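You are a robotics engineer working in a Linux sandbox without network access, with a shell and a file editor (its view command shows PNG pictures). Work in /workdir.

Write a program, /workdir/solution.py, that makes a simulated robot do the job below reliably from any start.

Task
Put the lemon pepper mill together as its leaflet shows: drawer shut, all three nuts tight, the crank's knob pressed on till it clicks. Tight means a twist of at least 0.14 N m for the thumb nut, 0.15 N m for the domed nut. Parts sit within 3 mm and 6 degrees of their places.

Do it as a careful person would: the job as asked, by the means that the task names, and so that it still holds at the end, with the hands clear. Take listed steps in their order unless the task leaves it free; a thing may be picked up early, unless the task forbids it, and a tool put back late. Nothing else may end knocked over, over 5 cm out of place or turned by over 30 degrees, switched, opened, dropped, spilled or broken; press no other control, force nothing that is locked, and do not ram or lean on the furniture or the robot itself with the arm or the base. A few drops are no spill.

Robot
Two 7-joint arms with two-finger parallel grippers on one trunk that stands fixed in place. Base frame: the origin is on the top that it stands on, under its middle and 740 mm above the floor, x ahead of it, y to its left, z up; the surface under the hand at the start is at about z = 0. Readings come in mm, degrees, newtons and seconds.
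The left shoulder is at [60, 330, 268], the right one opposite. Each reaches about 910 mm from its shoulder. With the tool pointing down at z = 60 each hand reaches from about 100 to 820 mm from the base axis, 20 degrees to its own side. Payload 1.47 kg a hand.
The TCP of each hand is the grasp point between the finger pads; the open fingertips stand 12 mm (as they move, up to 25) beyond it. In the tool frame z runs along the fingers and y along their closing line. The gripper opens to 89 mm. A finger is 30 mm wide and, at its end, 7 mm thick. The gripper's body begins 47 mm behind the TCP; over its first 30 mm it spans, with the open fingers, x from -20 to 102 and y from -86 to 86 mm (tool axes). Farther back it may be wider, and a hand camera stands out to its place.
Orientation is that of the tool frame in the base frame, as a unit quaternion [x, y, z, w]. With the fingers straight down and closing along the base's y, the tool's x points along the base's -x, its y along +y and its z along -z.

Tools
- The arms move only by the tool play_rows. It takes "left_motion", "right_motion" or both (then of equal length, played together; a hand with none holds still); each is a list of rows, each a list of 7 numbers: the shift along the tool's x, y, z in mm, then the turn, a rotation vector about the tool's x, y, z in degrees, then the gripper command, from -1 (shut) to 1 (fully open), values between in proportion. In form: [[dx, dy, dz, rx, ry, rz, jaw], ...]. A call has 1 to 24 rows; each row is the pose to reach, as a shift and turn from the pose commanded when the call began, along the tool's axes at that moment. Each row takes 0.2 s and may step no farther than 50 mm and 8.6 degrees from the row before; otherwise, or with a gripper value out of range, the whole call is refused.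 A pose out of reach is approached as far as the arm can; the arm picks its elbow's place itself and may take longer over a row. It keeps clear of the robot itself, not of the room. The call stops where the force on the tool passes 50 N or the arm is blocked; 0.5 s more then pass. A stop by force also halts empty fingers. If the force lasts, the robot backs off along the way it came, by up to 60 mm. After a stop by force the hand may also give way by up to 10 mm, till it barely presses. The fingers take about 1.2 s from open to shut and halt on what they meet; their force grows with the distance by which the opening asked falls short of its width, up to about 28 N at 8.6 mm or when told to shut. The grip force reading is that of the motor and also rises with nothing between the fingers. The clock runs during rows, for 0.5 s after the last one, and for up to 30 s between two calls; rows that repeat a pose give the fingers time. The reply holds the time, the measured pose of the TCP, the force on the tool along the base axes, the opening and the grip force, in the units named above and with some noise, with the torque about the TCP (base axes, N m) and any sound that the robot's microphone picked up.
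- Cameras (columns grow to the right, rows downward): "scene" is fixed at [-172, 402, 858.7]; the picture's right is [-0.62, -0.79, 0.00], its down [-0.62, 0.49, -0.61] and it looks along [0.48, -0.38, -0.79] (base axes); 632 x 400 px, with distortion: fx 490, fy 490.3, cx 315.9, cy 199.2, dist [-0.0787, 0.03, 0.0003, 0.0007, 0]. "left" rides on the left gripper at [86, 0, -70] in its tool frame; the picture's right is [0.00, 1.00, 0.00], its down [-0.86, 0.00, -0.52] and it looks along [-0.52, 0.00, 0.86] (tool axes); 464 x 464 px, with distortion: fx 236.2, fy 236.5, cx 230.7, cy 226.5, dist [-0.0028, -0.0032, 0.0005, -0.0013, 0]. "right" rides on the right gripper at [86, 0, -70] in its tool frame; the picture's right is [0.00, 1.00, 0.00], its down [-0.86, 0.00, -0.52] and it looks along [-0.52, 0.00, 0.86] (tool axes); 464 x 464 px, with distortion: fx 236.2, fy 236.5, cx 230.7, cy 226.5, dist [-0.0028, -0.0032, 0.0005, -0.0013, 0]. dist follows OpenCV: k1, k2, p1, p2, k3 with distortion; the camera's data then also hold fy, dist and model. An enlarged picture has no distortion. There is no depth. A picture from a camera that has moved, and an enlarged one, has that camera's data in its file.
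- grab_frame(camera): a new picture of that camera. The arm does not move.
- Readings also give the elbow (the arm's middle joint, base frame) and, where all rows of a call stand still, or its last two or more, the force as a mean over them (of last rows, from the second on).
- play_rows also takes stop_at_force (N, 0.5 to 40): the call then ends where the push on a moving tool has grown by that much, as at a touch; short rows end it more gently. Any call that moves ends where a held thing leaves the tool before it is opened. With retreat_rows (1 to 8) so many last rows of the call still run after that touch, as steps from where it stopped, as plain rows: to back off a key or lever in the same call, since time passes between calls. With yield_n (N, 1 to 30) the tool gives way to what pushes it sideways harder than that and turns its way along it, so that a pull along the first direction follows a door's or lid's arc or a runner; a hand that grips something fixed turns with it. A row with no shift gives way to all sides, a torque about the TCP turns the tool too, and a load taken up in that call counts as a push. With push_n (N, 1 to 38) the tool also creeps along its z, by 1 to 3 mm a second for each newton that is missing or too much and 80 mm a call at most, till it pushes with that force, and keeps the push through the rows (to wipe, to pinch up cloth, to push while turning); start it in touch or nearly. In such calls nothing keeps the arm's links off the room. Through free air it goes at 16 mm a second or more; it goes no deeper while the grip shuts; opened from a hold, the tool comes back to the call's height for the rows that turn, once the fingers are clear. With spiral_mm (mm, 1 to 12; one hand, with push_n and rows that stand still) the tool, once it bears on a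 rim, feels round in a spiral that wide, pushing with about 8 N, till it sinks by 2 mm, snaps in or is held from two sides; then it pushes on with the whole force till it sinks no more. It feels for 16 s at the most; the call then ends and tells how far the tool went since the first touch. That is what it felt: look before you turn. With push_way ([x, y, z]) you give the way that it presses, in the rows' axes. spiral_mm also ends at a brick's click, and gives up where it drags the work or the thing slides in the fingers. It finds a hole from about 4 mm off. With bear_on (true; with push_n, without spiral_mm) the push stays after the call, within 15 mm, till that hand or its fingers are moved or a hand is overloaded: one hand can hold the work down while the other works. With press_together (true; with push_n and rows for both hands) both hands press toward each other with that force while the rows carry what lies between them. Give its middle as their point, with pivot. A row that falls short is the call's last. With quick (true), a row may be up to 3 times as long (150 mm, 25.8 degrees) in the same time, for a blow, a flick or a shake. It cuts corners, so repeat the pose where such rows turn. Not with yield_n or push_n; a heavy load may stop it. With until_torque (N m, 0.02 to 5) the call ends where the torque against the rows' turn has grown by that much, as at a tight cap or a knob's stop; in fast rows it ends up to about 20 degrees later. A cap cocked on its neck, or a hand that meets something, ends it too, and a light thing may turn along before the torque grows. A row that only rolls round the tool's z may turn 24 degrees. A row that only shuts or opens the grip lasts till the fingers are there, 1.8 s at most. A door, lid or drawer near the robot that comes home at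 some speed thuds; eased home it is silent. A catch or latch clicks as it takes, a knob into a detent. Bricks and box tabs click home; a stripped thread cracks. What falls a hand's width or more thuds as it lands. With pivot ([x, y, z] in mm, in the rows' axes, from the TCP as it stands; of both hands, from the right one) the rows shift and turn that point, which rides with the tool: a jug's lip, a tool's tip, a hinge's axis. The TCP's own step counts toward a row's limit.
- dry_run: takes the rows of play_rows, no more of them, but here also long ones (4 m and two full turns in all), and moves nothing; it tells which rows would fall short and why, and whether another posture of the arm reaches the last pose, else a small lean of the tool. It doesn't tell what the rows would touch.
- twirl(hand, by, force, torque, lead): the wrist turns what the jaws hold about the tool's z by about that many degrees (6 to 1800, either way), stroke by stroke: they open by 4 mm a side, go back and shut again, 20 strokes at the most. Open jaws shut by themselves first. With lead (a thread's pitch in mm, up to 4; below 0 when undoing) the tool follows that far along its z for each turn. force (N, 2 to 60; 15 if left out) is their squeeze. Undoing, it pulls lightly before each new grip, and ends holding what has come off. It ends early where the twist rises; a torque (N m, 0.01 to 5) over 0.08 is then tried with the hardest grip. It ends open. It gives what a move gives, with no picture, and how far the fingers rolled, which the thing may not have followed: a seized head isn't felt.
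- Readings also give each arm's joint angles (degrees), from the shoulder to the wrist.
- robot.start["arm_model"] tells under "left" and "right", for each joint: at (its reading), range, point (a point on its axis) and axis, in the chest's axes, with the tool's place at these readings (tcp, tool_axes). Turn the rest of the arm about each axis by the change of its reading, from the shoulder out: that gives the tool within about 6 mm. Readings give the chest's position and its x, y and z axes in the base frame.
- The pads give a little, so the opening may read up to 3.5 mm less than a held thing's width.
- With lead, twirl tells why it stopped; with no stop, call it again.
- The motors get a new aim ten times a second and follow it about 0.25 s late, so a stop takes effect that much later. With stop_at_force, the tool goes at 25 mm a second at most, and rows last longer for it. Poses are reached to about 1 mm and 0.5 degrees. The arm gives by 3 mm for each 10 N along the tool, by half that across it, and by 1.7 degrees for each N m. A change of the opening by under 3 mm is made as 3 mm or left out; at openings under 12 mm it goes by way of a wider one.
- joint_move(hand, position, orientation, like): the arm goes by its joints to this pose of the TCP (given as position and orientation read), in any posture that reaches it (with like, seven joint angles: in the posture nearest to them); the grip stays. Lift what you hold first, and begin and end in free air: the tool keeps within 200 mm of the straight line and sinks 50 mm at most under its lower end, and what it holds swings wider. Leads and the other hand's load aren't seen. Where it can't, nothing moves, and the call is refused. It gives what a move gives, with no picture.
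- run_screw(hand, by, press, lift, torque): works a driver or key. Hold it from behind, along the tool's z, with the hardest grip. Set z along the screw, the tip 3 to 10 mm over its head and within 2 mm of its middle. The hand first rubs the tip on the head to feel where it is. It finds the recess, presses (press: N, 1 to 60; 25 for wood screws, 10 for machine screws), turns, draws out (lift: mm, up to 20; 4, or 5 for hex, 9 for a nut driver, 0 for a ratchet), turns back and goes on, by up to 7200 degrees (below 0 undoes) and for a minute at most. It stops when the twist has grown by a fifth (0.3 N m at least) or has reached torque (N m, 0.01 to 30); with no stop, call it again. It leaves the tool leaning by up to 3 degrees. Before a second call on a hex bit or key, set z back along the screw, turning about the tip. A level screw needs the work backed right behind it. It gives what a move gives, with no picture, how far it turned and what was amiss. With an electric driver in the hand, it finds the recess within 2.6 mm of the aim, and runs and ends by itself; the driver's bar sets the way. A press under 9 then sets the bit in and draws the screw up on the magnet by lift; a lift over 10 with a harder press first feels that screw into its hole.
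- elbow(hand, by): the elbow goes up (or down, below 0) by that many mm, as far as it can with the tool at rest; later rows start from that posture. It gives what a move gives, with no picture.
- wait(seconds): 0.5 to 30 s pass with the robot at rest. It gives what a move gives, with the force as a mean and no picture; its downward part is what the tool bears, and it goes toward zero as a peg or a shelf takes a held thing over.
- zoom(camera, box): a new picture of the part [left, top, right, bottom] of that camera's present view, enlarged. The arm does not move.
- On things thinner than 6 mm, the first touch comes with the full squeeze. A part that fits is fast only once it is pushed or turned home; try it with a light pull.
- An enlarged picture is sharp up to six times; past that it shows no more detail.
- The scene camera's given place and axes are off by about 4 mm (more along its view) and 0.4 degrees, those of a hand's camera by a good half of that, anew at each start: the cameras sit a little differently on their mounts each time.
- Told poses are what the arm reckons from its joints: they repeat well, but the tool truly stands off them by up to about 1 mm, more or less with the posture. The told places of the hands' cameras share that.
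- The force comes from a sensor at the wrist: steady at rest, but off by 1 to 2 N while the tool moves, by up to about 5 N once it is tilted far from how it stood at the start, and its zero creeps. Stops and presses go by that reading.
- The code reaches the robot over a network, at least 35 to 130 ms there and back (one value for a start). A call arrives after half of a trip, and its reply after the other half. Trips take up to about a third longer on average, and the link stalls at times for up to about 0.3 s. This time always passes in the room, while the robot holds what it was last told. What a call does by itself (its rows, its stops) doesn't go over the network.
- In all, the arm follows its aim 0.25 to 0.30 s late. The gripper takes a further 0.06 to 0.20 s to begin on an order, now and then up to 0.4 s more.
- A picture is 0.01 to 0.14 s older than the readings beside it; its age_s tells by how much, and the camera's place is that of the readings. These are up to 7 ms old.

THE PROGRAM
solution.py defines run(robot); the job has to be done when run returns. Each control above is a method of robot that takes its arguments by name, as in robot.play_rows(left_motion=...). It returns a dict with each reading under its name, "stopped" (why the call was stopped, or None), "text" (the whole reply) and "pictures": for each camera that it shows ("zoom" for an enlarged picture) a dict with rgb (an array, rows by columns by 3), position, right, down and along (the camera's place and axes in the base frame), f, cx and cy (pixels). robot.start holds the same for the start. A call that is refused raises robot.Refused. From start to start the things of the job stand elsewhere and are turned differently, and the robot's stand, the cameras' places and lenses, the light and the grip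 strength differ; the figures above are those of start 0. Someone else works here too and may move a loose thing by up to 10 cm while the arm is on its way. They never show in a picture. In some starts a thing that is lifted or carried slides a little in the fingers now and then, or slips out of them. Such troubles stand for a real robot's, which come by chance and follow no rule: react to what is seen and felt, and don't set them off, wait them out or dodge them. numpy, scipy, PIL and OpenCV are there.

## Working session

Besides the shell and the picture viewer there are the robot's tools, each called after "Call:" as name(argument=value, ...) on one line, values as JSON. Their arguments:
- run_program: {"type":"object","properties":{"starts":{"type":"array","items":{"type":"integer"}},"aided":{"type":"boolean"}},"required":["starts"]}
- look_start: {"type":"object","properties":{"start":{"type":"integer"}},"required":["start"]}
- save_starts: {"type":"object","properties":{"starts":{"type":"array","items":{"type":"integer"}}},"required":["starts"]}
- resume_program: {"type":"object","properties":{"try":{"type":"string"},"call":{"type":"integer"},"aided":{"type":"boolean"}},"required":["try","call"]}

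Start 0 reads:
t: 0.0
left_position: [376.8, 269.2, 350.6]
left_orientation: [-0.001, 1.0, 0.0, 0.0]
left_force: [0.0, 0.0, 0.0]
left_torque: [0.0, 0.0, 0.0]
left_gripper_width: 88.8
left_grip_force: 0.1
left_joint angles: [75.0, -46.0, -40.5, 122.7, -28.0, 94.8, -138.2]
left_elbow: [45.2, 516.0, 500.1]
right_position: [389.3, -46.1, 335.0]
right_orientation: [-0.001, 1.0, 0.0, 0.001]
right_force: [0.0, 0.0, 0.0]
right_torque: [0.0, 0.0, 0.0]
right_gripper_width: 88.8
right_grip_force: 0.1
right_joint angles: [36.8, -8.7, 3.6, 108.8, 0.5, 79.8, -139.8]
right_elbow: [63.8, -323.0, 566.1]
chest position: [-0.1, 0.1, 268.0]
chest axes: [[1.0, 0.0004, 0.0], [-0.0004, 1.0, 0.0], [0.0, 0.0, 1.0]]
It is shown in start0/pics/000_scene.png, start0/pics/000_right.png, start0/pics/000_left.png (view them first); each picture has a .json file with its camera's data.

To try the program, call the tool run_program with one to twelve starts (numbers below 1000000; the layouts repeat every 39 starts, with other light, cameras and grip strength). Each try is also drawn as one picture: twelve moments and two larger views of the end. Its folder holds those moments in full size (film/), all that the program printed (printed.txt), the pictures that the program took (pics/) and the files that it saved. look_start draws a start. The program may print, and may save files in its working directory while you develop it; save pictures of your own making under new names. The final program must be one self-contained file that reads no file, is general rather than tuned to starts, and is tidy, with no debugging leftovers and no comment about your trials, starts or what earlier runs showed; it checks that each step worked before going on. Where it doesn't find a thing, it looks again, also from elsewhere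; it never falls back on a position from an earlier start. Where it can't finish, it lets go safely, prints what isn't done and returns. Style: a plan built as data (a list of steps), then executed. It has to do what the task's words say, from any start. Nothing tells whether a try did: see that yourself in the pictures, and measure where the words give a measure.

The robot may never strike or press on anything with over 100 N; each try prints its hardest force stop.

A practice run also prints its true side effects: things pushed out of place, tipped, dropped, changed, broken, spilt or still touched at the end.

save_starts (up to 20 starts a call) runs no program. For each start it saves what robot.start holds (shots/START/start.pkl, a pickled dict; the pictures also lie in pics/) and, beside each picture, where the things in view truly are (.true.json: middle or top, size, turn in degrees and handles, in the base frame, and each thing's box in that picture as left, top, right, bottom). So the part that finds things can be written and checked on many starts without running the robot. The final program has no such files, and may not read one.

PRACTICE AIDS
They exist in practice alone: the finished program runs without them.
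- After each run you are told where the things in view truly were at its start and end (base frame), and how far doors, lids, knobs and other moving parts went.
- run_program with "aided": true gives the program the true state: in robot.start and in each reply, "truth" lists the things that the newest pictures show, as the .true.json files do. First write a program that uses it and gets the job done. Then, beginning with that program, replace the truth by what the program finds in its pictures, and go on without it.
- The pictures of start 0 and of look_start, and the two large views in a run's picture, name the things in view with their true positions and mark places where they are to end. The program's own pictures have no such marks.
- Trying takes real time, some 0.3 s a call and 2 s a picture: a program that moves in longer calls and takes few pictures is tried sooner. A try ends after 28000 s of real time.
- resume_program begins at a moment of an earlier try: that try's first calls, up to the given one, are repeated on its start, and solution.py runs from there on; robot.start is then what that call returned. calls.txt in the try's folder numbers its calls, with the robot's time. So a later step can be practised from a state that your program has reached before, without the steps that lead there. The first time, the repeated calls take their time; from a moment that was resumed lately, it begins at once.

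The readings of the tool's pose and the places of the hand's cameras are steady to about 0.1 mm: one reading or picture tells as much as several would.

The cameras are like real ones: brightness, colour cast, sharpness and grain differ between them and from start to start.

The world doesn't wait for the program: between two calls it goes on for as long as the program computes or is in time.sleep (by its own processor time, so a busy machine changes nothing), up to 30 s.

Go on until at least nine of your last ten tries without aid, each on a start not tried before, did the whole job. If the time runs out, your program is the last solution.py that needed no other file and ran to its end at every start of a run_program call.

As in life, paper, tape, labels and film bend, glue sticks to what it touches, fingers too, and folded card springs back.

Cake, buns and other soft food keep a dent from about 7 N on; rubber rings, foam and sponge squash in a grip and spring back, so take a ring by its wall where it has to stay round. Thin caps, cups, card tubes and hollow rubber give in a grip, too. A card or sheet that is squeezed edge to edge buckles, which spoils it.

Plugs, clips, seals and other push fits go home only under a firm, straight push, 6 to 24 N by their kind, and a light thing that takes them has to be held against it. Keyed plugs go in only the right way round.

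```bash
cd /workdir; ls -laR . | head -50; cat start0/pics/*.json; nproc; free -g; python3 --version
```

```text
.:
total 16
drwxr-xr-x  4 agent agent 4096 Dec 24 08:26 .
drwxr-xr-x 22 root  root  4096 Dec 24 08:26 ..
drwxr-xr-x  2 agent agent 4096 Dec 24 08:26 pics
drwxr-xr-x  3 agent agent 4096 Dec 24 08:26 start0

./pics:
total 8
drwxr-xr-x 2 agent agent 4096 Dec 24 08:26 .
drwxr-xr-x 4 agent agent 4096 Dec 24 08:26 ..

./start0:
total 12
drwxr-xr-x 3 agent agent 4096 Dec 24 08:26 .
drwxr-xr-x 4 agent agent 4096 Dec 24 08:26 ..
drwxr-xr-x 2 agent agent 4096 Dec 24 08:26 pics

./start0/pics:
total 1012
drwxr-xr-x 2 agent agent   4096 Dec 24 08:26 .
drwxr-xr-x 3 agent agent   4096 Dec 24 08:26 ..
-rw-r--r-- 1 agent agent    273 Jan  1  1970 000_left.json
-rw-r--r-- 1 agent agent 297561 Jan  1  1970 000_left.png
-rw-r--r-- 1 agent agent    273 Jan  1  1970 000_right.json
-rw-r--r-- 1 agent agent 317801 Jan  1  1970 000_right.png
-rw-r--r-- 1 agent agent    272 Jan  1  1970 000_scene.json
-rw-r--r-- 1 agent agent 395636 Jan  1  1970 000_scene.png
{"position": [291.2, 269.2, 420.7], "right": [-0.0035, 1.0, -0.0022], "down": [0.8562, 0.004, 0.5167], "along": [0.5167, -0.0002, -0.8562], "f": 236.2, "cx": 230.7, "cy": 226.5, "fy": 236.5, "dist": [-0.0028, -0.0032, 0.0005, -0.0013, 0], "model": "radial", "age_s": 0.036}{"position": [304.2, -46.3, 405.9], "right": [-0.0028, 1.0, -0.0016], "down": [0.8555, 0.0032, 0.5177], "along": [0.5177, 0.0002, -0.8555], "f": 236.2, "cx": 230.7, "cy": 226.5, "fy": 236.5, "dist": [-0.0028, -0.0032, 0.0005, -0.0013, 0], "model": "radial", "age_s": 0.028}{"position": [-172.0, 402.0, 858.7], "right": [-0.6177, -0.7864, 0.0], "down": [-0.624, 0.4902, -0.6085], "along": [0.4785, -0.3759, -0.7935], "f": 490.0, "cx": 315.9, "cy": 199.2, "fy": 490.3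, "dist": [-0.0787, 0.03, 0.0003, 0.0007, 0], "model": "radial", "age_s": 0.096}2
               total        used        free      shared  buff/cache   available
Mem:               3           0           3           0           0           3
Swap:              0           0           0
Python 3.13.15
```

View /workdir/start0/pics/000_scene.png

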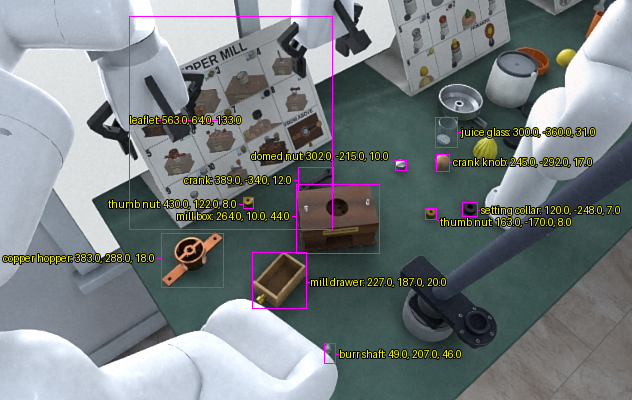

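View /workdir/start0/pics/000_right.png

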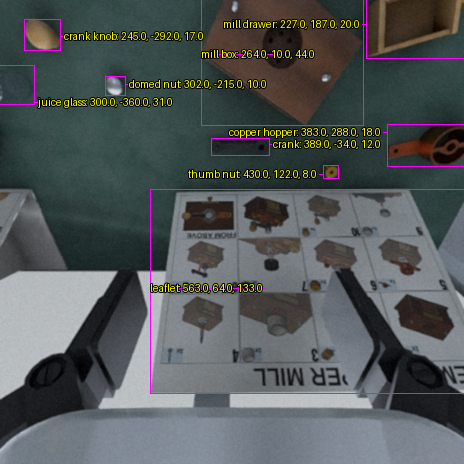

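View /workdir/start0/pics/000_left.png

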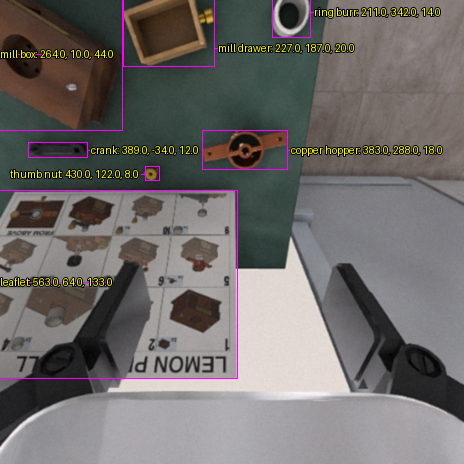

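Call:
save_starts(starts=[0,1,2,3,4,5,6,7,8,9,10,11,12,13,14,15,16,17,18,19])

```text
shots/0: start.pkl, pics/000_scene.true.json, pics/000_right.true.json, pics/000_left.true.json
shots/1: start.pkl, pics/000_scene.true.json, pics/000_right.true.json, pics/000_left.true.json
shots/2: start.pkl, pics/000_scene.true.json, pics/000_right.true.json, pics/000_left.true.json
shots/3: start.pkl, pics/000_scene.true.json, pics/000_right.true.json, pics/000_left.true.json
shots/4: start.pkl, pics/000_scene.true.json, pics/000_right.true.json, pics/000_left.true.json
shots/5: start.pkl, pics/000_scene.true.json, pics/000_right.true.json, pics/000_left.true.json
shots/6: start.pkl, pics/000_scene.true.json, pics/000_right.true.json, pics/000_left.true.json
shots/7: start.pkl, pics/000_scene.true.json, pics/000_right.true.json, pics/000_left.true.json
shots/8: start.pkl, pics/000_scene.true.json, pics/000_right.true.json, pics/000_left.true.json
shots/9: start.pkl, pics/000_scene.true.json, pics/000_right.true.json, pics/000_left.true.json
shots/10: start.pkl, pics/000_scene.true.json, pics/000_right.true.json, pics/000_left.true.json
shots/11: start.pkl, pics/000_scene.true.json, pics/000_right.true.json, pics/000_left.true.json
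shots/12: start.pkl, pics/000_scene.true.json, pics/000_right.true.json, pics/000_left.true.json
shots/13: start.pkl, pics/000_scene.true.json, pics/000_right.true.json, pics/000_left.true.json
shots/14: start.pkl, pics/000_scene.true.json, pics/000_right.true.json, pics/000_left.true.json
shots/15: start.pkl, pics/000_scene.true.json, pics/000_right.true.json, pics/000_left.true.json
shots/16: start.pkl, pics/000_scene.true.json, pics/000_right.true.json, pics/000_left.true.json
shots/17: start.pkl, pics/000_scene.true.json, pics/000_right.true.json, pics/000_left.true.json
shots/18: start.pkl, pics/000_scene.true.json, pics/000_right.true.json, pics/000_left.true.json
shots/19: start.pkl, pics/000_scene.true.json, pics/000_right.true.json, pics/000_left.true.json
```

```bash
cd /workdir; ls shots/0 shots/0/pics; cat shots/0/pics/*scene*.true.json; python3 -c "
import pickle
d=pickle.load(open('shots/0/start.pkl','rb'))
for k,v in d.items():
    if k!='pictures': print(k, v)
print({k:(v if k!='rgb' else v.shape) for k,v in d['pictures']['scene'].items()})
"; pip list 2>/dev/null; which gcc g++ cc
```

```text
shots/0:
pics
start.pkl

shots/0/pics:
000_left.json
000_left.png
000_left.true.json
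000_right.json
000_right.png
000_right.true.json
000_scene.json
000_scene.png
000_scene.true.json
{"time_s": 0.0, "things": [{"name": "mill box", "centre": [264.0, 10.0, 44.0], "size": [156.0, 108.0, 88.0], "yaw": -121.0, "tilt": 0, "foot_top_z": [0.0, 88.0], "box": [296, 184, 379, 253]}, {"name": "mill drawer", "centre": [227.0, 187.0, 20.0], "size": [58.0, 110.0, 39.0], "yaw": -165.0, "tilt": 0, "foot_top_z": [0.0, 39.0], "box": [252, 252, 306, 308]}, {"name": "ring burr", "centre": [211.0, 342.0, 14.0], "size": [44.0, 44.0, 28.0], "yaw": 68.0, "tilt": 0, "foot_top_z": [0.0, 28.0]}, {"name": "burr shaft", "centre": [49.0, 207.0, 46.0], "size": [30.0, 30.0, 93.0], "yaw": -117.0, "tilt": 0, "foot_top_z": [0.0, 93.0], "box": [324, 343, 335, 363]}, {"name": "copper hopper", "centre": [383.0, 288.0, 18.0], "size": [146.0, 59.0, 36.0], "yaw": 102.0, "tilt": 0, "foot_top_z": [0.0, 36.0], "box": [161, 233, 223, 287]}, {"name": "setting collar", "centre": [120.0, -248.0, 7.0], "size": [30.0, 30.0, 14.0], "yaw": -89.0, "tilt": 0, "foot_top_z": [0.0, 14.0], "box": [462, 202, 477, 216]}, {"name": "crank", "centre": [389.0, -34.0, 12.0], "size": [94.0, 24.0, 23.0], "yaw": -90.0, "tilt": 0, "foot_top_z": [0.0, 23.0], "box": [298, 167, 333, 191]}, {"name": "thumb nut", "centre": [163.0, -170.0, 8.0], "size": [22.0, 22.0, 16.0], "yaw": 77.0, "tilt": 0, "foot_top_z": [0.0, 16.0], "box": [425, 208, 436, 219]}, {"name": "thumb nut", "centre": [430.0, 122.0, 8.0], "size": [22.0, 22.0, 16.0], "yaw": 110.0, "tilt": 0, "foot_top_z": [0.0, 16.0], "box": [243, 197, 253, 208]}, {"name": "domed nut", "centre": [302.0, -215.0, 10.0], "size": [24.0, 24.0, 20.0], "yaw": -55.0, "tilt": 0, "foot_top_z": [0.0, 20.0], "box": [395, 160, 406, 170]}, {"name": "crank knob", "centre": [245.0, -292.0, 17.0],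 "size": [30.0, 30.0, 33.0], "yaw": -117.0, "tilt": 0, "foot_top_z": [0.0, 33.0], "box": [436, 154, 449, 171]}, {"name": "leaflet", "centre": [563.0, 64.0, 133.0], "size": [420.0, 193.0, 265.0], "yaw": -89.0, "tilt": 0, "foot_top_z": [0.0, 265.0], "box": [129, 16, 332, 229]}, {"name": "juice glass", "centre": [300.0, -360.0, 31.0], "size": [44.0, 44.0, 62.0], "yaw": -90.0, "tilt": 0, "foot_top_z": [0.0, 62.0], "box": [435, 117, 457, 147]}]}stopped None
text t: 0.0
left_position: [376.8, 269.2, 350.6]
left_orientation: [-0.001, 1.0, 0.0, 0.0]
left_force: [0.0, 0.0, 0.0]
left_torque: [0.0, 0.0, 0.0]
left_gripper_width: 88.8
left_grip_force: 0.1
left_joint angles: [75.0, -46.0, -40.5, 122.7, -28.0, 94.8, -138.2]
left_elbow: [45.2, 516.0, 500.1]
right_position: [389.3, -46.1, 335.0]
right_orientation: [-0.001, 1.0, 0.0, 0.001]
right_force: [0.0, 0.0, 0.0]
right_torque: [0.0, 0.0, 0.0]
right_gripper_width: 88.8
right_grip_force: 0.1
right_joint angles: [36.8, -8.7, 3.6, 108.8, 0.5, 79.8, -139.8]
right_elbow: [63.8, -323.0, 566.1]
chest position: [-0.1, 0.1, 268.0]
chest axes: [[1.0, 0.0004, 0.0], [-0.0004, 1.0, 0.0], [0.0, 0.0, 1.0]]
t 0.0
left_position [376.8, 269.2, 350.6]
left_orientation [-0.001, 1.0, 0.0, 0.0]
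left_force [0.0, 0.0, 0.0]
left_torque [0.0, 0.0, 0.0]
left_gripper_width 88.8
left_grip_force 0.1
left_joint angles [75.0, -46.0, -40.5, 122.7, -28.0, 94.8, -138.2]
left_elbow [45.2, 516.0, 500.1]
right_position [389.3, -46.1, 335.0]
right_orientation [-0.001, 1.0, 0.0, 0.001]
right_force [0.0, 0.0, 0.0]
right_torque [0.0, 0.0, 0.0]
right_gripper_width 88.8
right_grip_force 0.1
right_joint angles [36.8, -8.7, 3.6, 108.8, 0.5, 79.8, -139.8]
right_elbow [63.8, -323.0, 566.1]
chest position [-0.1, 0.1, 268.0]
chest axes [[1.0, 0.0004, 0.0], [-0.0004, 1.0, 0.0], [0.0, 0.0, 1.0]]
arm_model {'left': {'at': [74.99, -46.02, -40.53, 122.72, -27.98, 94.83, -138.19], 'range': [[-175.0, 175.0], [-116.0, 118.0], [-175.0, 175.0], [-3.0, 181.0], [-175.0, 175.0], [-95.0, 178.0], [-175.0, 175.0]], 'point': [[60.0, 330.0, 0.0], [60.0, 330.0, 0.0], [5.4, 533.7, 203.5], [45.5, 515.7, 232.2], [320.1, 319.6, 329.4], [320.1, 319.6, 329.4], [376.9, 269.0, 232.5]], 'axis': [[0.0, 0.0, -1.0], [0.9659, 0.2589, 0.0], [0.1863, -0.6951, -0.6944], [0.6173, 0.6326, -0.4676], [-0.7437, 0.6631, -0.0848], [0.6655, 0.7464, -0.0001], [-0.0004, 0.0005, 1.0]], 'slides': [False, False, False, False, False, False, False], 'tcp': [377.0, 268.9, 82.7], 'tool_axes': [[-1.0, -0.0017, -0.0004], [-0.0017, 1.0, -0.0005], [0.0004, -0.0005, -1.0]]}, 'right': {'at': [36.78, -8.73, 3.64, 108.81, 0.52, 79.82, -139.76], 'range': [[-175.0, 175.0], [-116.0, 118.0], [-175.0, 175.0], [-3.0, 181.0], [-175.0, 175.0], [-95.0, 178.0], [-175.0, 175.0]], 'point': [[60.0, -330.0, 0.0], [60.0, -330.0, 0.0], [24.4, -356.6, 289.6], [63.9, -322.9, 297.6], [331.0, -95.6, 313.8], [331.0, -95.6, 313.8], [389.1, -46.4, 216.9]], 'axis': [[0.0, 0.0, 1.0], [-0.5988, 0.8009, 0.0], [-0.1215, -0.0909, 0.9884], [-0.6478, 0.7617, -0.0096], [0.7511,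 0.6365, -0.1754], [-0.6466, 0.7628, -0.0007], [0.0015, 0.0004, -1.0]], 'slides': [False, False, False, False, False, False, False], 'tcp': [389.3, -46.3, 67.1], 'tool_axes': [[-1.0, -0.0008, -0.0015], [-0.0008, 1.0, 0.0004], [0.0015, 0.0004, -1.0]]}}
{'position': array([-172. ,  402. ,  858.7]), 'right': array([-0.6177, -0.7864,  0.    ]), 'down': array([-0.624 ,  0.4902, -0.6085]), 'along': array([ 0.4785, -0.3759, -0.7935]), 'f': 490.0, 'cx': 315.9, 'cy': 199.2, 'fy': 490.3, 'dist': array([-0.0787,  0.03  ,  0.0003,  0.0007,  0.    ]), 'model': 'radial', 'age_s': 0.096, 'rgb': (400, 632, 3)}which: no gcc in (/usr/local/sbin:/usr/local/bin:/usr/sbin:/usr/bin:/sbin:/bin)
which: no g++ in (/usr/local/sbin:/usr/local/bin:/usr/sbin:/usr/bin:/sbin:/bin)
which: no cc in (/usr/local/sbin:/usr/local/bin:/usr/sbin:/usr/bin:/sbin:/bin)
```

Call:
save_starts(starts=[20,21,22,23,24,25,26,27,28,29,30,31,32,33,34,35,36,37,38,39])

```text
shots/20: start.pkl, pics/000_scene.true.json, pics/000_right.true.json, pics/000_left.true.json
shots/21: start.pkl, pics/000_scene.true.json, pics/000_right.true.json, pics/000_left.true.json
shots/22: start.pkl, pics/000_scene.true.json, pics/000_right.true.json, pics/000_left.true.json
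shots/23: start.pkl, pics/000_scene.true.json, pics/000_right.true.json, pics/000_left.true.json
shots/24: start.pkl, pics/000_scene.true.json, pics/000_right.true.json, pics/000_left.true.json
shots/25: start.pkl, pics/000_scene.true.json, pics/000_right.true.json, pics/000_left.true.json
shots/26: start.pkl, pics/000_scene.true.json, pics/000_right.true.json, pics/000_left.true.json
shots/27: start.pkl, pics/000_scene.true.json, pics/000_right.true.json, pics/000_left.true.json
shots/28: start.pkl, pics/000_scene.true.json, pics/000_right.true.json, pics/000_left.true.json
shots/29: start.pkl, pics/000_scene.true.json, pics/000_right.true.json, pics/000_left.true.json
shots/30: start.pkl, pics/000_scene.true.json, pics/000_right.true.json, pics/000_left.true.json
shots/31: start.pkl, pics/000_scene.true.json, pics/000_right.true.json, pics/000_left.true.json
shots/32: start.pkl, pics/000_scene.true.json, pics/000_right.true.json, pics/000_left.true.json
shots/33: start.pkl, pics/000_scene.true.json, pics/000_right.true.json, pics/000_left.true.json
shots/34: start.pkl, pics/000_scene.true.json, pics/000_right.true.json, pics/000_left.true.json
shots/35: start.pkl, pics/000_scene.true.json, pics/000_right.true.json, pics/000_left.true.json
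shots/36: start.pkl, pics/000_scene.true.json, pics/000_right.true.json, pics/000_left.true.json
shots/37: start.pkl, pics/000_scene.true.json, pics/000_right.true.json, pics/000_left.true.json
shots/38: start.pkl, pics/000_scene.true.json, pics/000_right.true.json, pics/000_left.true.json
shots/39: start.pkl, pics/000_scene.true.json, pics/000_right.true.json, pics/000_left.true.json
```

```bash
cd /workdir; mkdir -p dev; python3 -c "
import numpy, scipy, cv2, PIL; print(numpy.__version__, scipy.__version__, cv2.__version__, PIL.__version__)
import pkgutil; print([m.name for m in pkgutil.iter_modules() if 'site-packages' in str(m.module_finder)])
from PIL import Image
for k in range(2):
    W=Image.new('RGB',(632*3,400*4))
    for i in range(12):
        W.paste(Image.open(f'shots/{i+12*k}/pics/000_scene.png'),(632*(i%3),400*(i//3)))
    W.save(f'dev/m{k}.png')
"
```

```text
2.3.5 1.16.1 4.12.0 12.3.0
['OpenGL', 'PIL', 'absl', 'etils', 'fsspec', 'glfw', 'importlib_resources', 'mujoco', 'numpy', 'scipy', 'typing_extensions', 'zipp']
```

View /workdir/dev/m0.png

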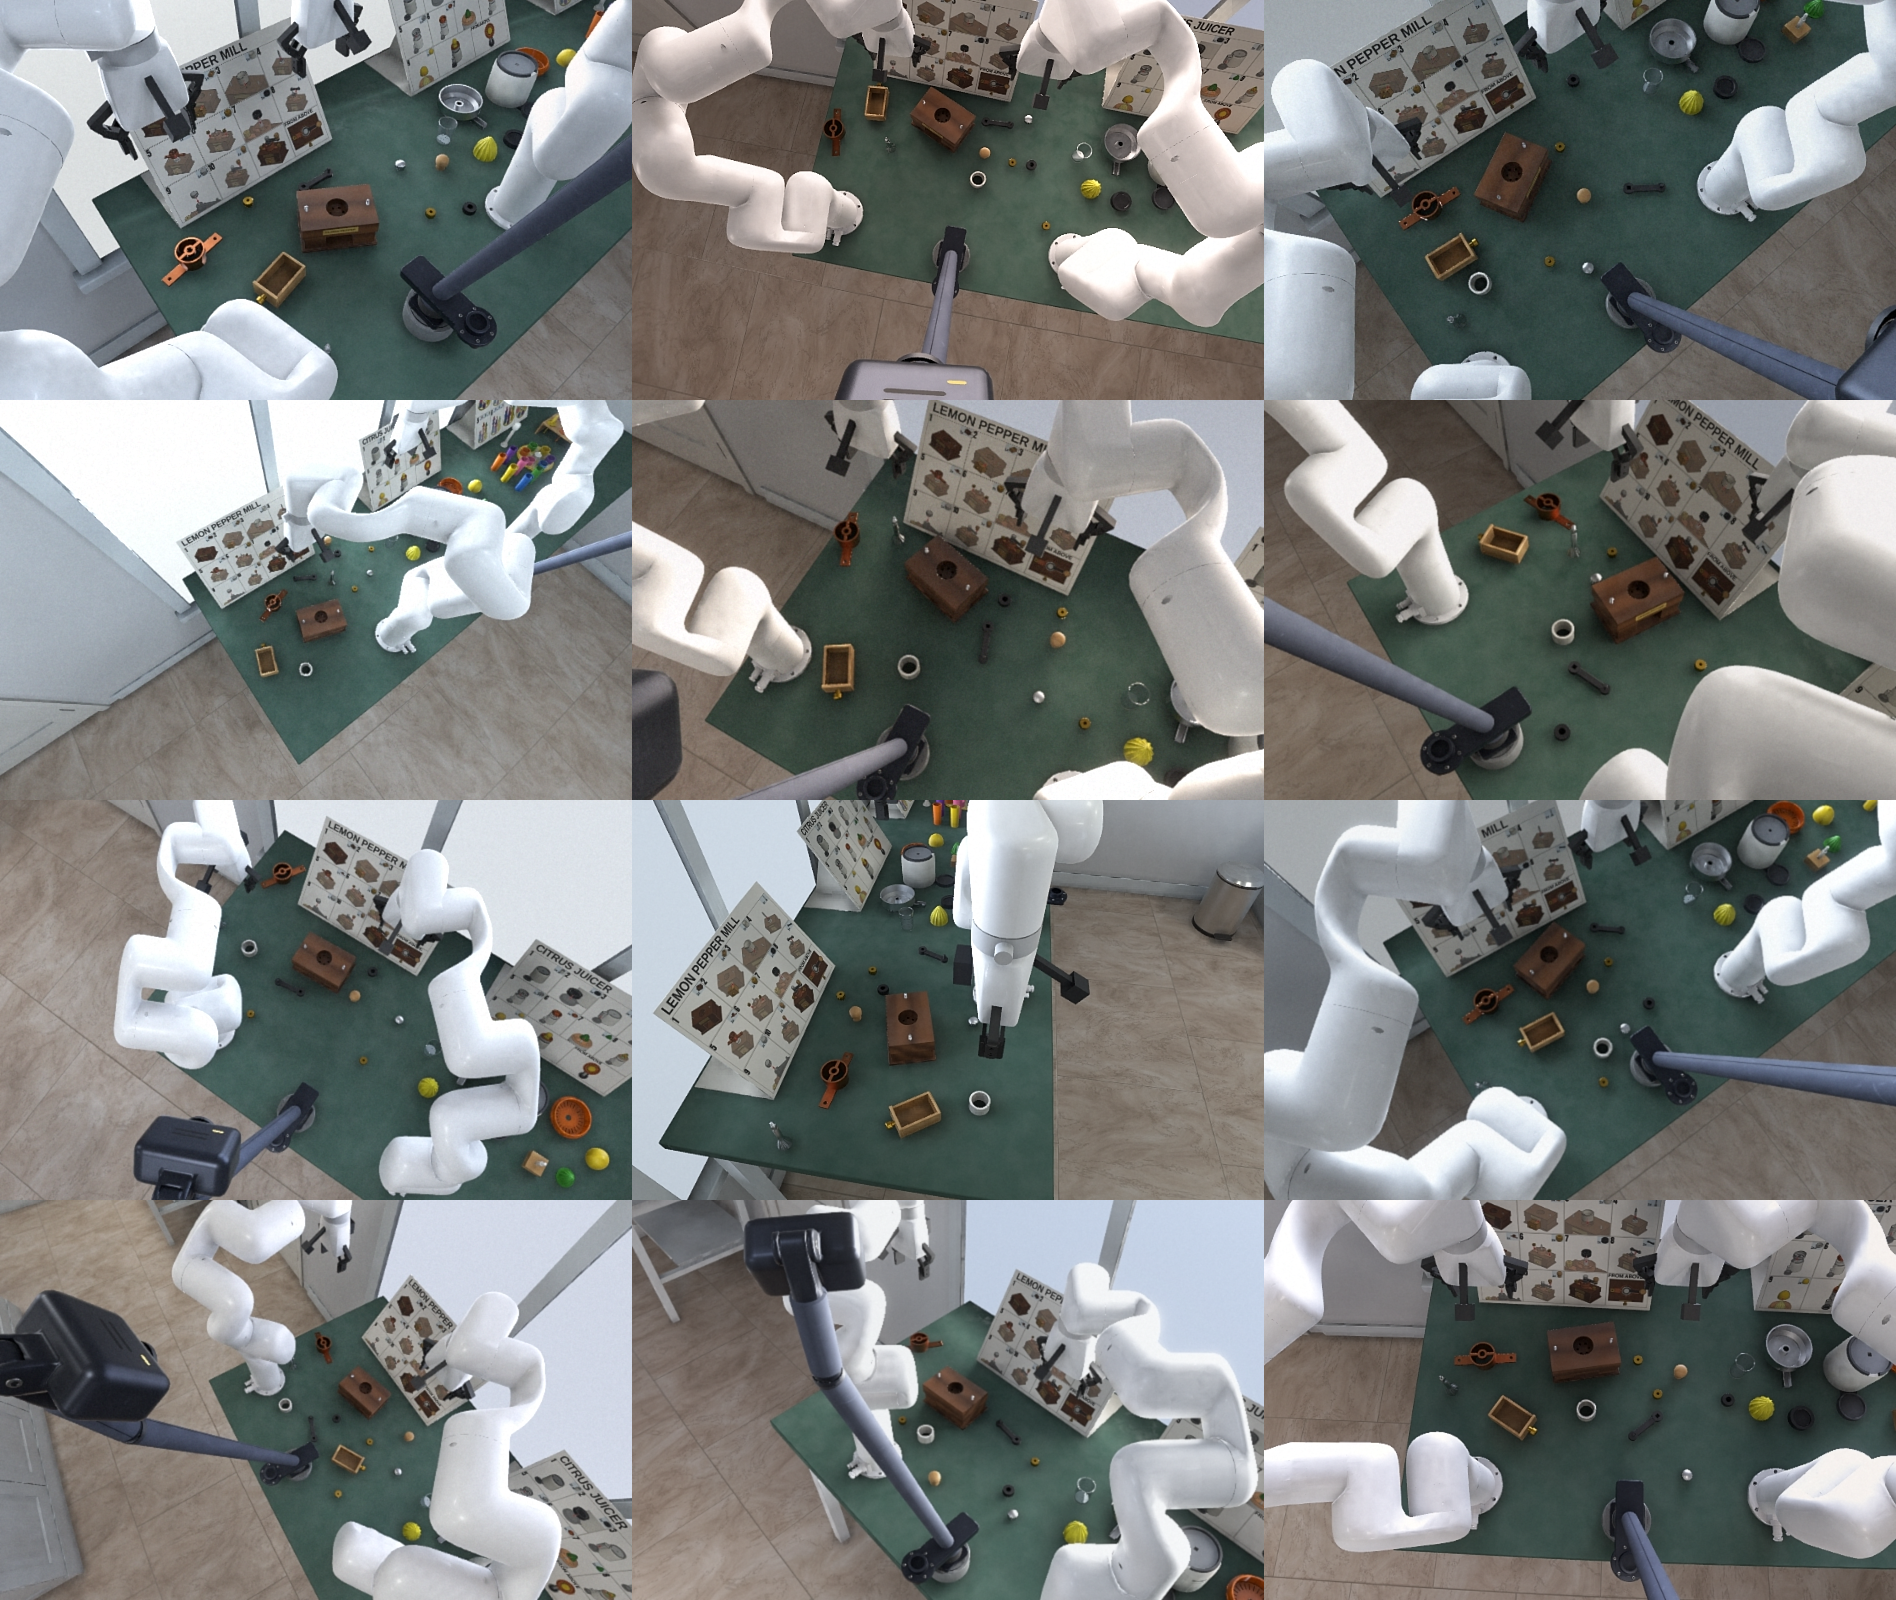

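```bash
cd /workdir; cat > dev/lay.py <<'E'
import pickle,json,glob,numpy as np
def things(s):
    T={}
    for f in glob.glob(f'/workdir/shots/{s}/pics/*.true.json'):
        for t in json.load(open(f))['things']:
            T[(t['name'],tuple(t['centre']))]=t
    return list(T.values())
if __name__=='__main__':
  ab={'mill box':'BOX','mill drawer':'DRW','ring burr':'ring','burr shaft':'shaft','copper hopper':'hop','setting collar':'col','crank':'crk','thumb nut':'tn','domed nut':'dn','crank knob':'knob','leaflet':'LF'}
  for s in range(40):
    d=pickle.load(open(f'shots/{s}/start.pkl','rb'))
    am=d['arm_model']
    print(s,'L',np.round(d['left_position']).astype(int),'R',np.round(d['right_position']).astype(int),'sh',am['left']['point'][0],am['right']['point'][0],d['chest position'],'cam',d['pictures']['scene']['position'].round(), d['pictures']['scene']['f'],d['pictures']['left']['f'],d['pictures']['left']['rgb'].shape)
    print('    ',' '.join(f"{ab.get(t['name'],t['name'])}({t['centre'][0]:.0f},{t['centre'][1]:.0f}"+(f",y{t['yaw']:.0f}" if t['name'] in('mill box','mill drawer','leaflet') else '')+(f",z{t['foot_top_z'][0]}" if t['foot_top_z'][0] else '')+(f",tilt{t['tilt']}" if t['tilt'] else '')+")" for t in sorted(things(s),key=lambda t:t['name'])))
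E
python3 dev/lay.py
```

```text
0 L [377 269 351] R [389 -46 335] sh [60.0, 330.0, 0.0] [60.0, -330.0, 0.0] [-0.1, 0.1, 268.0] cam [-172.  402.  859.] 490.0 236.2 (464, 464, 3)
     shaft(49,207) hop(383,288) crk(389,-34) knob(245,-292) dn(302,-215) juice glass(300,-360) LF(563,64,y-89) BOX(264,10,y-121) DRW(227,187,y-165) ring(211,342) col(120,-248) tn(163,-170) tn(430,122)
1 L [413 208 284] R [ 378 -103  367] sh [60.0, 330.0, 0.0] [60.0, -330.0, 0.0] [-0.0, -0.2, 267.9] cam [ -10.    5. 1074.] 382.0 236.2 (464, 464, 3)
     shaft(274,230) hop(293,400) crk(404,-64) knob(303,-41) dn(431,-150) juice glass(350,-310) large cone(260,-360) LF(581,116,y-92) BOX(372,94,y-115) DRW(404,297,y95) ring(224,-35) col(297,-180) tn(293,-124) tn(130,-246)
2 L [416 202 286] R [ 368 -133  373] sh [60.0, 330.0, 0.0] [60.0, -330.0, 0.0] [0.0, -0.0, 268.1] cam [   5.  131. 1054.] 494.1 236.2 (464, 464, 3)
     shaft(194,299) hop(433,210) crk(172,-187) knob(238,-69) dn(112,22) juice glass(350,-360) LF(606,69,y-93) BOX(361,25,y-62) DRW(307,224,y-6) ring(226,218) col(478,-230) tn(172,76) tn(363,-101)
3 L [362 486 343] R [461  43 341] sh [60.0, 330.0, 0.0] [60.0, -330.0, 0.0] [-0.2, -0.1, 268.1] cam [-1.000e+00  7.260e+02  1.041e+03] 298.5 236.2 (464, 464, 3)
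     shaft(356,381) hop(407,611) crk(428,454) knob(504,288) dn(294,240) juice glass(350,90) juicer base(331,-175) LF(597,564,y-92) LF(609,-175,y-90) BOX(248,512,y71) DRW(250,743,y69) ring(142,654) col(439,288) spouted juice bowl(388,-25) tn(277,331) tn(374,166)
4 L [391 248 314] R [383 -83 340] sh [60.0, 330.0, 0.0] [60.0, -330.0, 0.0] [0.0, -0.0, 268.1] cam [ -67. -132.  997.] 494.1 236.2 (464, 464, 3)
     shaft(418,250) hop(366,353) crk(280,-44) knob(348,-178) dn(220,-190) juice glass(300,-360) LF(559,50,y-90) BOX(364,93,y72) DRW(78,195,y-60) ring(155,73) col(387,-39) tn(213,-293) tn(415,-163)
5 L [352 170 352] R [504 -91 293] sh [60.0, 330.0, 0.0] [60.0, -330.0, 0.0] [0.0, -0.1, 268.0] cam [ -35. -296.  880.] 494.1 236.2 (464, 464, 3)
     shaft(364,261) hop(387,394) crk(208,-3) knob(303,-198) dn(356,170) juice glass(350,-260) LF(603,149,y-92) BOX(379,66,y-8) DRW(240,368,y-147) ring(223,104) col(105,-59) spouted juice bowl(388,-375) tn(428,204) tn(395,-111)
6 L [363 420 324] R [463  12 332] sh [60.0, 330.0, 0.0] [60.0, -330.0, 0.0] [-0.0, 0.0, 267.8] cam [ -33.  -85. 1357.] 494.1 236.2 (464, 464, 3)
     shaft(329,508) hop(567,446) crk(283,221) knob(361,49) dn(376,-93) juice glass(350,-210) LF(613,144,y-89) BOX(392,175,y93) DRW(159,448,y132) ring(312,386) col(457,47) tn(153,265) tn(221,-72)
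7 L [ 68 731 378] R [388  54 358] sh [60.0, 330.0, 0.0] [60.0, -330.0, 0.0] [-0.0, -0.2, 268.0] cam [  76. 1106.  834.] 435.5 236.2 (464, 464, 3)
     shaft(452,801) hop(393,639) crk(250,205) knob(400,459) dn(110,435) drip coaster(240,-50) juice glass(350,90) juicer base(331,-175) large cone(260,40) BOX(257,496,y107) DRW(209,708,y125) ring(73,656) col(356,361) spouted juice bowl(388,-25) tn(459,401) tn(402,298)
8 L [352 172 377] R [ 376 -110  323] sh [60.0, 330.0, 0.0] [60.0, -330.0, 0.0] [0.0, -0.0, 268.1] cam [ -34.  235. 1016.] 424.3 236.2 (464, 464, 3)
     shaft(179,358) hop(351,245) crk(354,-123) knob(238,6) dn(108,0) juice glass(300,-360) LF(559,83,y-93) BOX(351,58,y107) DRW(212,181,y174) ring(98,74) col(127,-88) tn(31,119) tn(273,-68)
9 L [402 456 309] R [388 -52 352] sh [60.0, 330.0, 0.0] [60.0, -330.0, 0.0] [0.0, 0.3, 268.1] cam [ -26. -178. 1012.] 304.4 236.2 (464, 464, 3)
     shaft(169,333) hop(309,348) crk(109,84) knob(377,-109) dn(277,-186) juice glass(300,-310) LF(559,100,y-90) BOX(328,101,y105) DRW(159,-77,y30) ring(68,203) col(200,73) tn(253,-55) tn(71,-146)
10 L [369 524 350] R [390  35 282] sh [60.0, 330.0, 0.0] [60.0, -330.0, 0.0] [0.1, 0.0, 268.1] cam [-307. -342. 1064.] 494.1 236.2 (464, 464, 3)
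     shaft(269,496) hop(423,580) crk(369,151) knob(120,174) dn(189,-26) drip coaster(240,-250) juice glass(350,-110) large cone(260,-160) LF(606,202,y-90) BOX(334,323,y93) DRW(166,483,y-63) ring(197,295) col(232,26) spouted juice bowl(388,-225) tn(184,377) tn(344,36)
11 L [369 278 310] R [387 -61 303] sh [60.0, 330.0, 0.0] [60.0, -330.0, 0.0] [-0.1, 0.0, 267.9] cam [-37.  88. 996.] 452.6 236.2 (464, 464, 3)
     shaft(278,407) hop(357,336) crk(209,-43) knob(337,-122) dn(101,-133) juice glass(350,-260) large cone(260,-310) LF(599,154,y-91) BOX(370,104,y101) DRW(208,248,y-31) ring(237,91) col(277,-232) spouted juice bowl(388,-375) tn(365,-25) tn(283,-70)
12 L [336 203 376] R [ 367 -137  372] sh [60.0, 330.0, 0.0] [60.0, -330.0, 0.0] [-0.1, 0.2, 267.9] cam [ -24.  103. 1023.] 433.8 236.2 (464, 464, 3)
     shaft(303,102) hop(283,257) crk(77,-107) knob(178,-22) dn(181,-160) juice glass(300,-360) LF(563,34,y-90) BOX(347,-5,y-171) DRW(144,89,y-93) ring(380,157) col(8,-196) tn(277,-205) tn(239,-113)
13 L [344 187 336] R [382 -87 335] sh [60.0, 330.0, 0.0] [60.0, -330.0, 0.0] [0.0, -0.0, 268.2] cam [  46. -137. 1023.] 445.7 236.2 (464, 464, 3)
     shaft(217,297) hop(401,333) crk(296,-155) knob(376,-222) dn(311,-200) juice glass(300,-360) LF(536,-28,y-87) BOX(300,56,y92) DRW(150,40,y-139) ring(174,186) col(286,-81) tn(203,-117) tn(141,-59)
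14 L [413 343 276] R [497  -7 310] sh [60.0, 330.0, 0.0] [60.0, -330.0, 0.0] [0.1, -0.0, 268.0] cam [  15.  189. 1070.] 384.6 236.2 (464, 464, 3)
     shaft(473,207) hop(282,297) crk(479,-174) knob(254,215) dn(242,-22) juice glass(350,-260) LF(614,147,y-91) BOX(356,102,y-85) DRW(145,38,y67) ring(189,156) col(363,-33) tn(261,162) tn(148,-72)
15 L [408 345 299] R [385 -72 314] sh [60.0, 330.0, 0.0] [60.0, -330.0, 0.0] [0.0, -0.0, 268.1] cam [ -25.  145. 1021.] 486.4 236.2 (464, 464, 3)
     shaft(289,229) hop(375,291) crk(218,65) knob(165,-252) dn(406,-71) juice glass(300,-310) large cone(210,-360) LF(559,100,y-90) BOX(347,101,y-84) DRW(83,180,y36) ring(223,417) col(87,-53) tn(267,-44) tn(403,-187)
16 L [417 333 289] R [385 -70 297] sh [60.0, 330.0, 0.0] [60.0, -330.0, 0.0] [0.2, 0.0, 268.1] cam [-178. -200. 1346.] 494.1 236.2 (464, 464, 3)
     shaft(213,286) hop(435,334) crk(338,-133) knob(427,172) dn(386,-235) juice glass(350,-310) large cone(260,-360) LF(609,99,y-89) BOX(338,28,y-27) DRW(224,374,y73) ring(364,209) col(169,-167) tn(176,-233) tn(108,103)
17 L [356 163 345] R [ 362 -150  314] sh [60.0, 330.0, 0.0] [60.0, -330.0, 0.0] [-0.0, -0.1, 267.9] cam [-20.  23. 964.] 494.1 236.2 (464, 464, 3)
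     shaft(367,140) hop(388,266) crk(376,-139) knob(373,-249) dn(148,124) juice glass(350,-360) large cone(260,-410) LF(603,80,y-93) BOX(388,21,y-86) DRW(209,-4,y11) ring(270,242) col(180,-174) spouted juice bowl(388,-475) tn(282,42) tn(293,-97)
18 L [360 516 367] R [463  15 281] sh [60.0, 330.0, 0.0] [60.0, -330.0, 0.0] [0.1, 0.0, 268.0] cam [  72.   33. 1029.] 448.8 236.2 (464, 464, 3)
     shaft(335,523) hop(432,531) crk(411,70) knob(318,41) dn(489,102) drip coaster(240,-250) juice glass(350,-110) large cone(260,-160) LF(618,282,y-90) BOX(356,237,y-65) DRW(146,490,y71) ring(239,371) col(428,-38) spouted juice bowl(388,-225) tn(245,316) tn(210,160)
19 L [386 255 306] R [379 -98 360] sh [60.0, 330.0, 0.0] [60.0, -330.0, 0.0] [-0.1, -0.3, 268.1] cam [  12.   76. 1029.] 385.2 236.2 (464, 464, 3)
     shaft(267,-12) hop(412,182) crk(121,85) knob(286,54) dn(165,-83) juice glass(300,-360) LF(562,57,y-90) BOX(335,-168,y24) DRW(244,207,y-149) ring(195,310) col(112,-89) tn(226,-349) tn(178,-17)
20 L [386 420 323] R [390  37 348] sh [60.0, 330.0, 0.0] [60.0, -330.0, 0.0] [0.0, -0.1, 268.2] cam [  90.  112. 1026.] 494.1 236.2 (464, 464, 3)
     shaft(286,410) hop(440,484) crk(429,111) knob(211,137) dn(265,89) juice glass(350,-110) large cone(260,-160) LF(605,291,y-89) BOX(305,252,y176) DRW(173,449,y-106) ring(188,601) col(287,-1) spouted juice bowl(388,-225) tn(361,519) tn(424,240)
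21 L [364 144 310] R [ 338 -198  372] sh [60.0, 330.0, 0.0] [60.0, -330.0, 0.0] [-0.0, -0.1, 268.0] cam [ -66.   42. 1032.] 423.2 236.2 (464, 464, 3)
     shaft(371,355) hop(349,194) crk(290,-177) knob(69,-177) dn(349,-257) juice glass(300,-360) large cone(210,-410) LF(555,29,y-88) BOX(377,-2,y91) DRW(134,29,y-144) ring(144,165) col(263,53) tn(211,-86) tn(120,-131)
22 L [399 459 290] R [462  31 346] sh [60.0, 330.0, 0.0] [60.0, -330.0, 0.0] [0.0, 0.1, 268.1] cam [  79.  150. 1036.] 329.3 236.2 (464, 464, 3)
     shaft(306,519) hop(414,513) crk(164,39) knob(356,148) dn(414,242) juice glass(350,-110) large cone(260,-160) LF(615,304,y-91) BOX(263,285,y-123) DRW(191,452,y-99) col(399,78) spouted juice bowl(388,-225) tn(218,134) tn(292,111)
23 L [426 321 297] R [ 373 -119  304] sh [60.0, 330.0, 0.0] [60.0, -330.0, 0.0] [-0.1, -0.1, 267.9] cam [-98. 186. 999.] 450.2 236.2 (464, 464, 3)
     shaft(384,321) hop(350,180) crk(143,-18) knob(162,-143) dn(286,-172) juice glass(300,-360) large cone(210,-410) LF(560,111,y-90) BOX(342,-38,y-118) DRW(171,208,y-120) ring(326,318) col(232,-221) tn(150,-321) tn(352,99)
24 L [359 540 379] R [462  19 296] sh [60.0, 330.0, 0.0] [60.0, -330.0, 0.0] [0.1, 0.0, 267.9] cam [ -48. -339.  812.] 416.6 236.2 (464, 464, 3)
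     shaft(347,516) hop(403,659) crk(341,118) knob(213,284) dn(343,235) juice glass(300,-60) large cone(210,-110) LF(543,369,y-92) LF(559,-325,y-90) BOX(349,385,y-72) DRW(157,567,y16) ring(0,562) col(124,51) spouted juice bowl(338,-175) tn(263,168) tn(121,196)
25 L [475 445 271] R [461 -45 352] sh [60.0, 330.0, 0.0] [60.0, -330.0, 0.0] [-0.0, -0.1, 268.1] cam [  67.  -78. 1045.] 448.9 236.2 (464, 464, 3)
     hop(367,351) crk(454,-127) knob(259,-104) dn(396,-36) juice glass(350,-210) large cone(260,-260) LF(605,165,y-90) BOX(411,176,y-180) DRW(257,293,y-146) ring(203,132) col(229,-14) spouted juice bowl(388,-325) tn(440,351) tn(223,66)
26 L [367 281 369] R [389 -41 285] sh [60.0, 330.0, 0.0] [60.0, -330.0, 0.0] [-0.1, 0.2, 268.0] cam [  90. -816.  406.] 494.1 236.2 (464, 464, 3)
     shaft(123,68) hop(444,238) crk(193,-35) knob(447,14) dn(453,78) juice glass(350,-360) LF(609,50,y-90) BOX(342,36,y-89) DRW(183,202,y-41) ring(318,194) col(449,-252) tn(272,-81) tn(197,46)
27 L [399 234 296] R [382 -89 302] sh [60.0, 330.0, 0.0] [60.0, -330.0, 0.0] [-0.1, 0.2, 268.0] cam [  38.  137. 1044.] 443.4 236.2 (464, 464, 3)
     shaft(345,319) hop(337,58) crk(378,202) knob(334,-117) dn(98,-14) juice glass(350,-310) large cone(260,-360) LF(588,85,y-94) BOX(201,78,y104) DRW(233,294,y-76) ring(415,300) col(150,-83) spouted juice bowl(388,-425) tn(60,-129) tn(465,-204)
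28 L [346 429 331] R [459  65 272] sh [60.0, 330.0, 0.0] [60.0, -330.0, 0.0] [-0.1, -0.2, 268.1] cam [  62.  -16. 1031.] 483.1 236.2 (464, 464, 3)
     shaft(389,451) hop(372,321) crk(143,218) knob(223,163) dn(222,-23) juice glass(350,-210) LF(604,197,y-90) BOX(351,106,y-107) DRW(217,358,y18) ring(160,472) col(339,-38) tn(122,-6) tn(460,-34)
29 L [450 107 271] R [ 355 -163  361] sh [60.0, 330.0, 0.0] [60.0, -330.0, 0.0] [-0.1, 0.0, 268.0] cam [ 117. -822.  435.] 461.9 236.2 (464, 464, 3)
     shaft(333,346) hop(438,229) crk(475,-243) knob(204,-271) dn(155,43) juice glass(350,-310) large cone(260,-360) LF(604,107,y-87) BOX(367,35,y-149) DRW(201,344,y45) ring(215,96) col(199,-59) spouted juice bowl(388,-425) tn(285,-174) tn(283,-112)
30 L [385  69 357] R [ 417 -332  280] sh [60.0, 330.0, 0.0] [60.0, -330.0, 0.0] [0.1, -0.1, 268.0] cam [ -94.   69. 1051.] 494.1 236.2 (464, 464, 3)
     shaft(202,358) hop(312,262) crk(111,-120) knob(243,-210) dn(74,96) juice glass(300,-360) large cone(210,-410) LF(565,49,y-89) LF(559,-625,y-90) BOX(348,7,y-76) DRW(191,187,y108) ring(212,-92) col(346,-233) spouted juice bowl(338,-475) tn(331,139) tn(124,-238)
31 L [419 474 372] R [459 -58 351] sh [60.0, 330.0, 0.0] [60.0, -330.0, 0.0] [0.1, -0.1, 268.2] cam [ -35. -190. 1040.] 371.7 236.2 (464, 464, 3)
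     shaft(278,315) hop(356,346) crk(380,-170) knob(205,-62) dn(406,136) juice glass(300,-310) LF(550,86,y-93) BOX(212,81,y5) DRW(200,198,y90) ring(197,313) col(226,-190) tn(294,-66) tn(85,34)
32 L [ 68 730 347] R [390  36 307] sh [60.0, 330.0, 0.0] [60.0, -330.0, 0.0] [0.1, -0.0, 268.1] cam [   8.  112. 1028.] 368.8 236.2 (464, 464, 3)
     shaft(131,656) hop(361,602) crk(439,318) knob(213,256) dn(290,75) drip coaster(240,-150) juice glass(350,-10) large cone(260,-60) LF(583,302,y-86) BOX(316,405,y-80) DRW(149,498,y-38) ring(241,632) col(297,160) spouted juice bowl(388,-125) tn(366,268) tn(214,33)
33 L [ 68 730 302] R [389  38 298] sh [60.0, 330.0, 0.0] [60.0, -330.0, 0.0] [0.1, -0.1, 267.9] cam [  37.  207. 1112.] 464.1 236.2 (464, 464, 3)
     shaft(480,558) hop(180,584) crk(419,159) knob(471,-44) dn(266,374) drip coaster(240,-250) juice glass(350,-110) large cone(260,-160) LF(611,296,y-88) BOX(387,267,y-4) DRW(209,467,y-98) ring(222,186) col(161,11) spouted juice bowl(388,-225) tn(270,311) tn(289,129)
34 L [373 273 342] R [318 -33 378] sh [60.0, 330.0, 0.0] [60.0, -330.0, 0.0] [-0.1, 0.1, 267.9] cam [-14. 248. 970.] 491.9 236.2 (464, 464, 3)
     shaft(248,236) hop(400,328) crk(440,-77) knob(153,-145) dn(258,-34) juice glass(350,-310) LF(605,182,y-91) BOX(393,79,y32) DRW(83,163,y179) ring(254,343) col(186,-6) tn(198,-203) tn(354,-70)
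35 L [ 68 731 346] R [384  76 367] sh [60.0, 330.0, 0.0] [60.0, -330.0, 0.0] [-0.2, -0.0, 268.0] cam [  32.   55. 1064.] 442.8 236.2 (464, 464, 3)
     shaft(232,341) hop(349,518) crk(347,-29) knob(192,136) dn(395,29) juice glass(300,-160) LF(557,151,y-89) BOX(335,190,y92) DRW(51,487,y-153) ring(173,77) col(110,-85) tn(413,333) tn(104,222)
36 L [410 214 293] R [ 345 -184  358] sh [60.0, 330.0, 0.0] [60.0, -330.0, 0.0] [0.1, 0.1, 268.0] cam [ 114.  -56. 1014.] 368.8 236.2 (464, 464, 3)
     shaft(472,316) hop(213,67) crk(264,-163) knob(502,-169) dn(334,-48) juice glass(350,-310) large cone(260,-360) LF(619,77,y-90) BOX(357,103,y-85) DRW(206,303,y-25) ring(317,291) col(181,-120) spouted juice bowl(388,-425) tn(428,-43) tn(350,-244)
37 L [394 244 300] R [386 -68 306] sh [60.0, 330.0, 0.0] [60.0, -330.0, 0.0] [0.2, 0.0, 268.0] cam [-138.  -83. 1326.] 494.1 236.2 (464, 464, 3)
     shaft(289,277) hop(378,224) crk(145,-102) knob(421,-78) dn(375,-27) juice glass(300,-360) LF(565,43,y-90) BOX(289,43,y-92) DRW(85,182,y53) ring(371,348) col(151,-14) tn(253,-143) tn(245,-75)
38 L [ 68 730 329] R [463  22 299] sh [60.0, 330.0, 0.0] [60.0, -330.0, 0.0] [-0.2, -0.0, 268.1] cam [  72.  594. 1044.] 445.0 236.2 (464, 464, 3)
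     shaft(243,416) hop(387,590) crk(270,120) knob(452,343) dn(133,409) juice glass(350,-10) juicer base(331,-275) large cone(260,-60) LF(609,-275,y-90) BOX(345,400,y-90) DRW(155,598,y-106) ring(188,480) col(236,353) spouted juice bowl(388,-125) tn(362,266) tn(242,259)
39 L [367 282 332] R [389 -47 291] sh [60.0, 330.0, 0.0] [60.0, -330.0, 0.0] [0.1, 0.0, 268.1] cam [   5.  121. 1018.] 494.1 236.2 (464, 464, 3)
     shaft(49,207) hop(383,288) crk(389,-34) knob(245,-292) dn(302,-215) juice glass(300,-360) LF(563,64,y-89) BOX(264,10,y-121) DRW(227,187,y-165) ring(211,342) col(120,-248) tn(163,-170) tn(430,122)
```

```bash
cd /workdir; cat > dev/base.py <<'E'
import numpy as np, cv2, pickle
from scipy.spatial.transform import Rotation as Rot
from PIL import Image

def down(yaw):
    """tool down; yaw 0: tool x along -x, closing along y"""
    return (Rot.from_euler('z',yaw,degrees=True)*Rot.from_quat([0,1,0,0])).as_matrix()

class B:
    def __init__(s,robot):
        s.r=robot; s.last=robot.start
        s.p={h:np.array(s.last[h+'_position'],float) for h in('left','right')}
        s.R={h:Rot.from_quat(s.last[h+'_orientation']).as_matrix() for h in('left','right')}
        s.j={'left':1.,'right':1.}
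    def go(s,h,p=None,R=None,jaw=None,step=40,**kw):
        p=s.p[h] if p is None else np.array(p,float); R=s.R[h] if R is None else R
        if jaw is not None: s.j[h]=jaw
        while True:
            d=s.R[h].T@(p-s.p[h]); rv=Rot.from_matrix(s.R[h].T@R).as_rotvec(degrees=True)
            n=int(max(1,np.ceil(np.linalg.norm(d)/step),np.ceil(np.linalg.norm(rv)/8)))
            m=min(n,24)
            rows=[[*map(float,d*(i+1)/n),*map(float,rv*(i+1)/n),s.j[h]] for i in range(m)]
            s.last=s.r.play_rows(**{h+'_motion':rows},**kw)
            if s.last['stopped']:
                print('STOP',s.last['text'])
                s.p[h]=np.array(s.last[h+'_position']); s.R[h]=Rot.from_quat(s.last[h+'_orientation']).as_matrix()
                return s.last
            s.p[h]=s.p[h]+s.R[h]@d*m/n; s.R[h]=s.R[h]@Rot.from_rotvec(rv*m/n,degrees=True).as_matrix()
            if m==n: return s.last
    def save(s,name,rep):
        for k,v in rep['pictures'].items():
            Image.fromarray(v['rgb']).save(f'{name}.png')
            pickle.dump((v,rep.get('truth')),open(f'{name}.pkl','wb'))
E
cat dev/base.py > solution.py; cat >> solution.py <<'E'
def run(robot):
    b=B(robot)
    print([a for a in dir(robot) if not a.startswith('_')])
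    r=b.go('left',[300,450,350]); print(r['text'], r.keys(), r['pictures'].keys())
    R=Rot.from_euler('y',-25,degrees=True).as_matrix()@down(0)
    r=b.go('right',[400,60,330],R); print(r['text'])
    r=robot.grab_frame(camera='right'); print(r['text']); b.save('lf',r)
    print(r.get('truth'))
    for i in range(4):
        for j in range(3):
            r=robot.zoom(camera='right',box=[20+i*100,40+j*70,20+i*100+120,40+j*70+120]); b.save(f'lf{i}{j}',r)
    print(r['text'],{k:v for k,v in r['pictures']['zoom'].items() if k!='rgb'})
E
```

```text
(no output)
```

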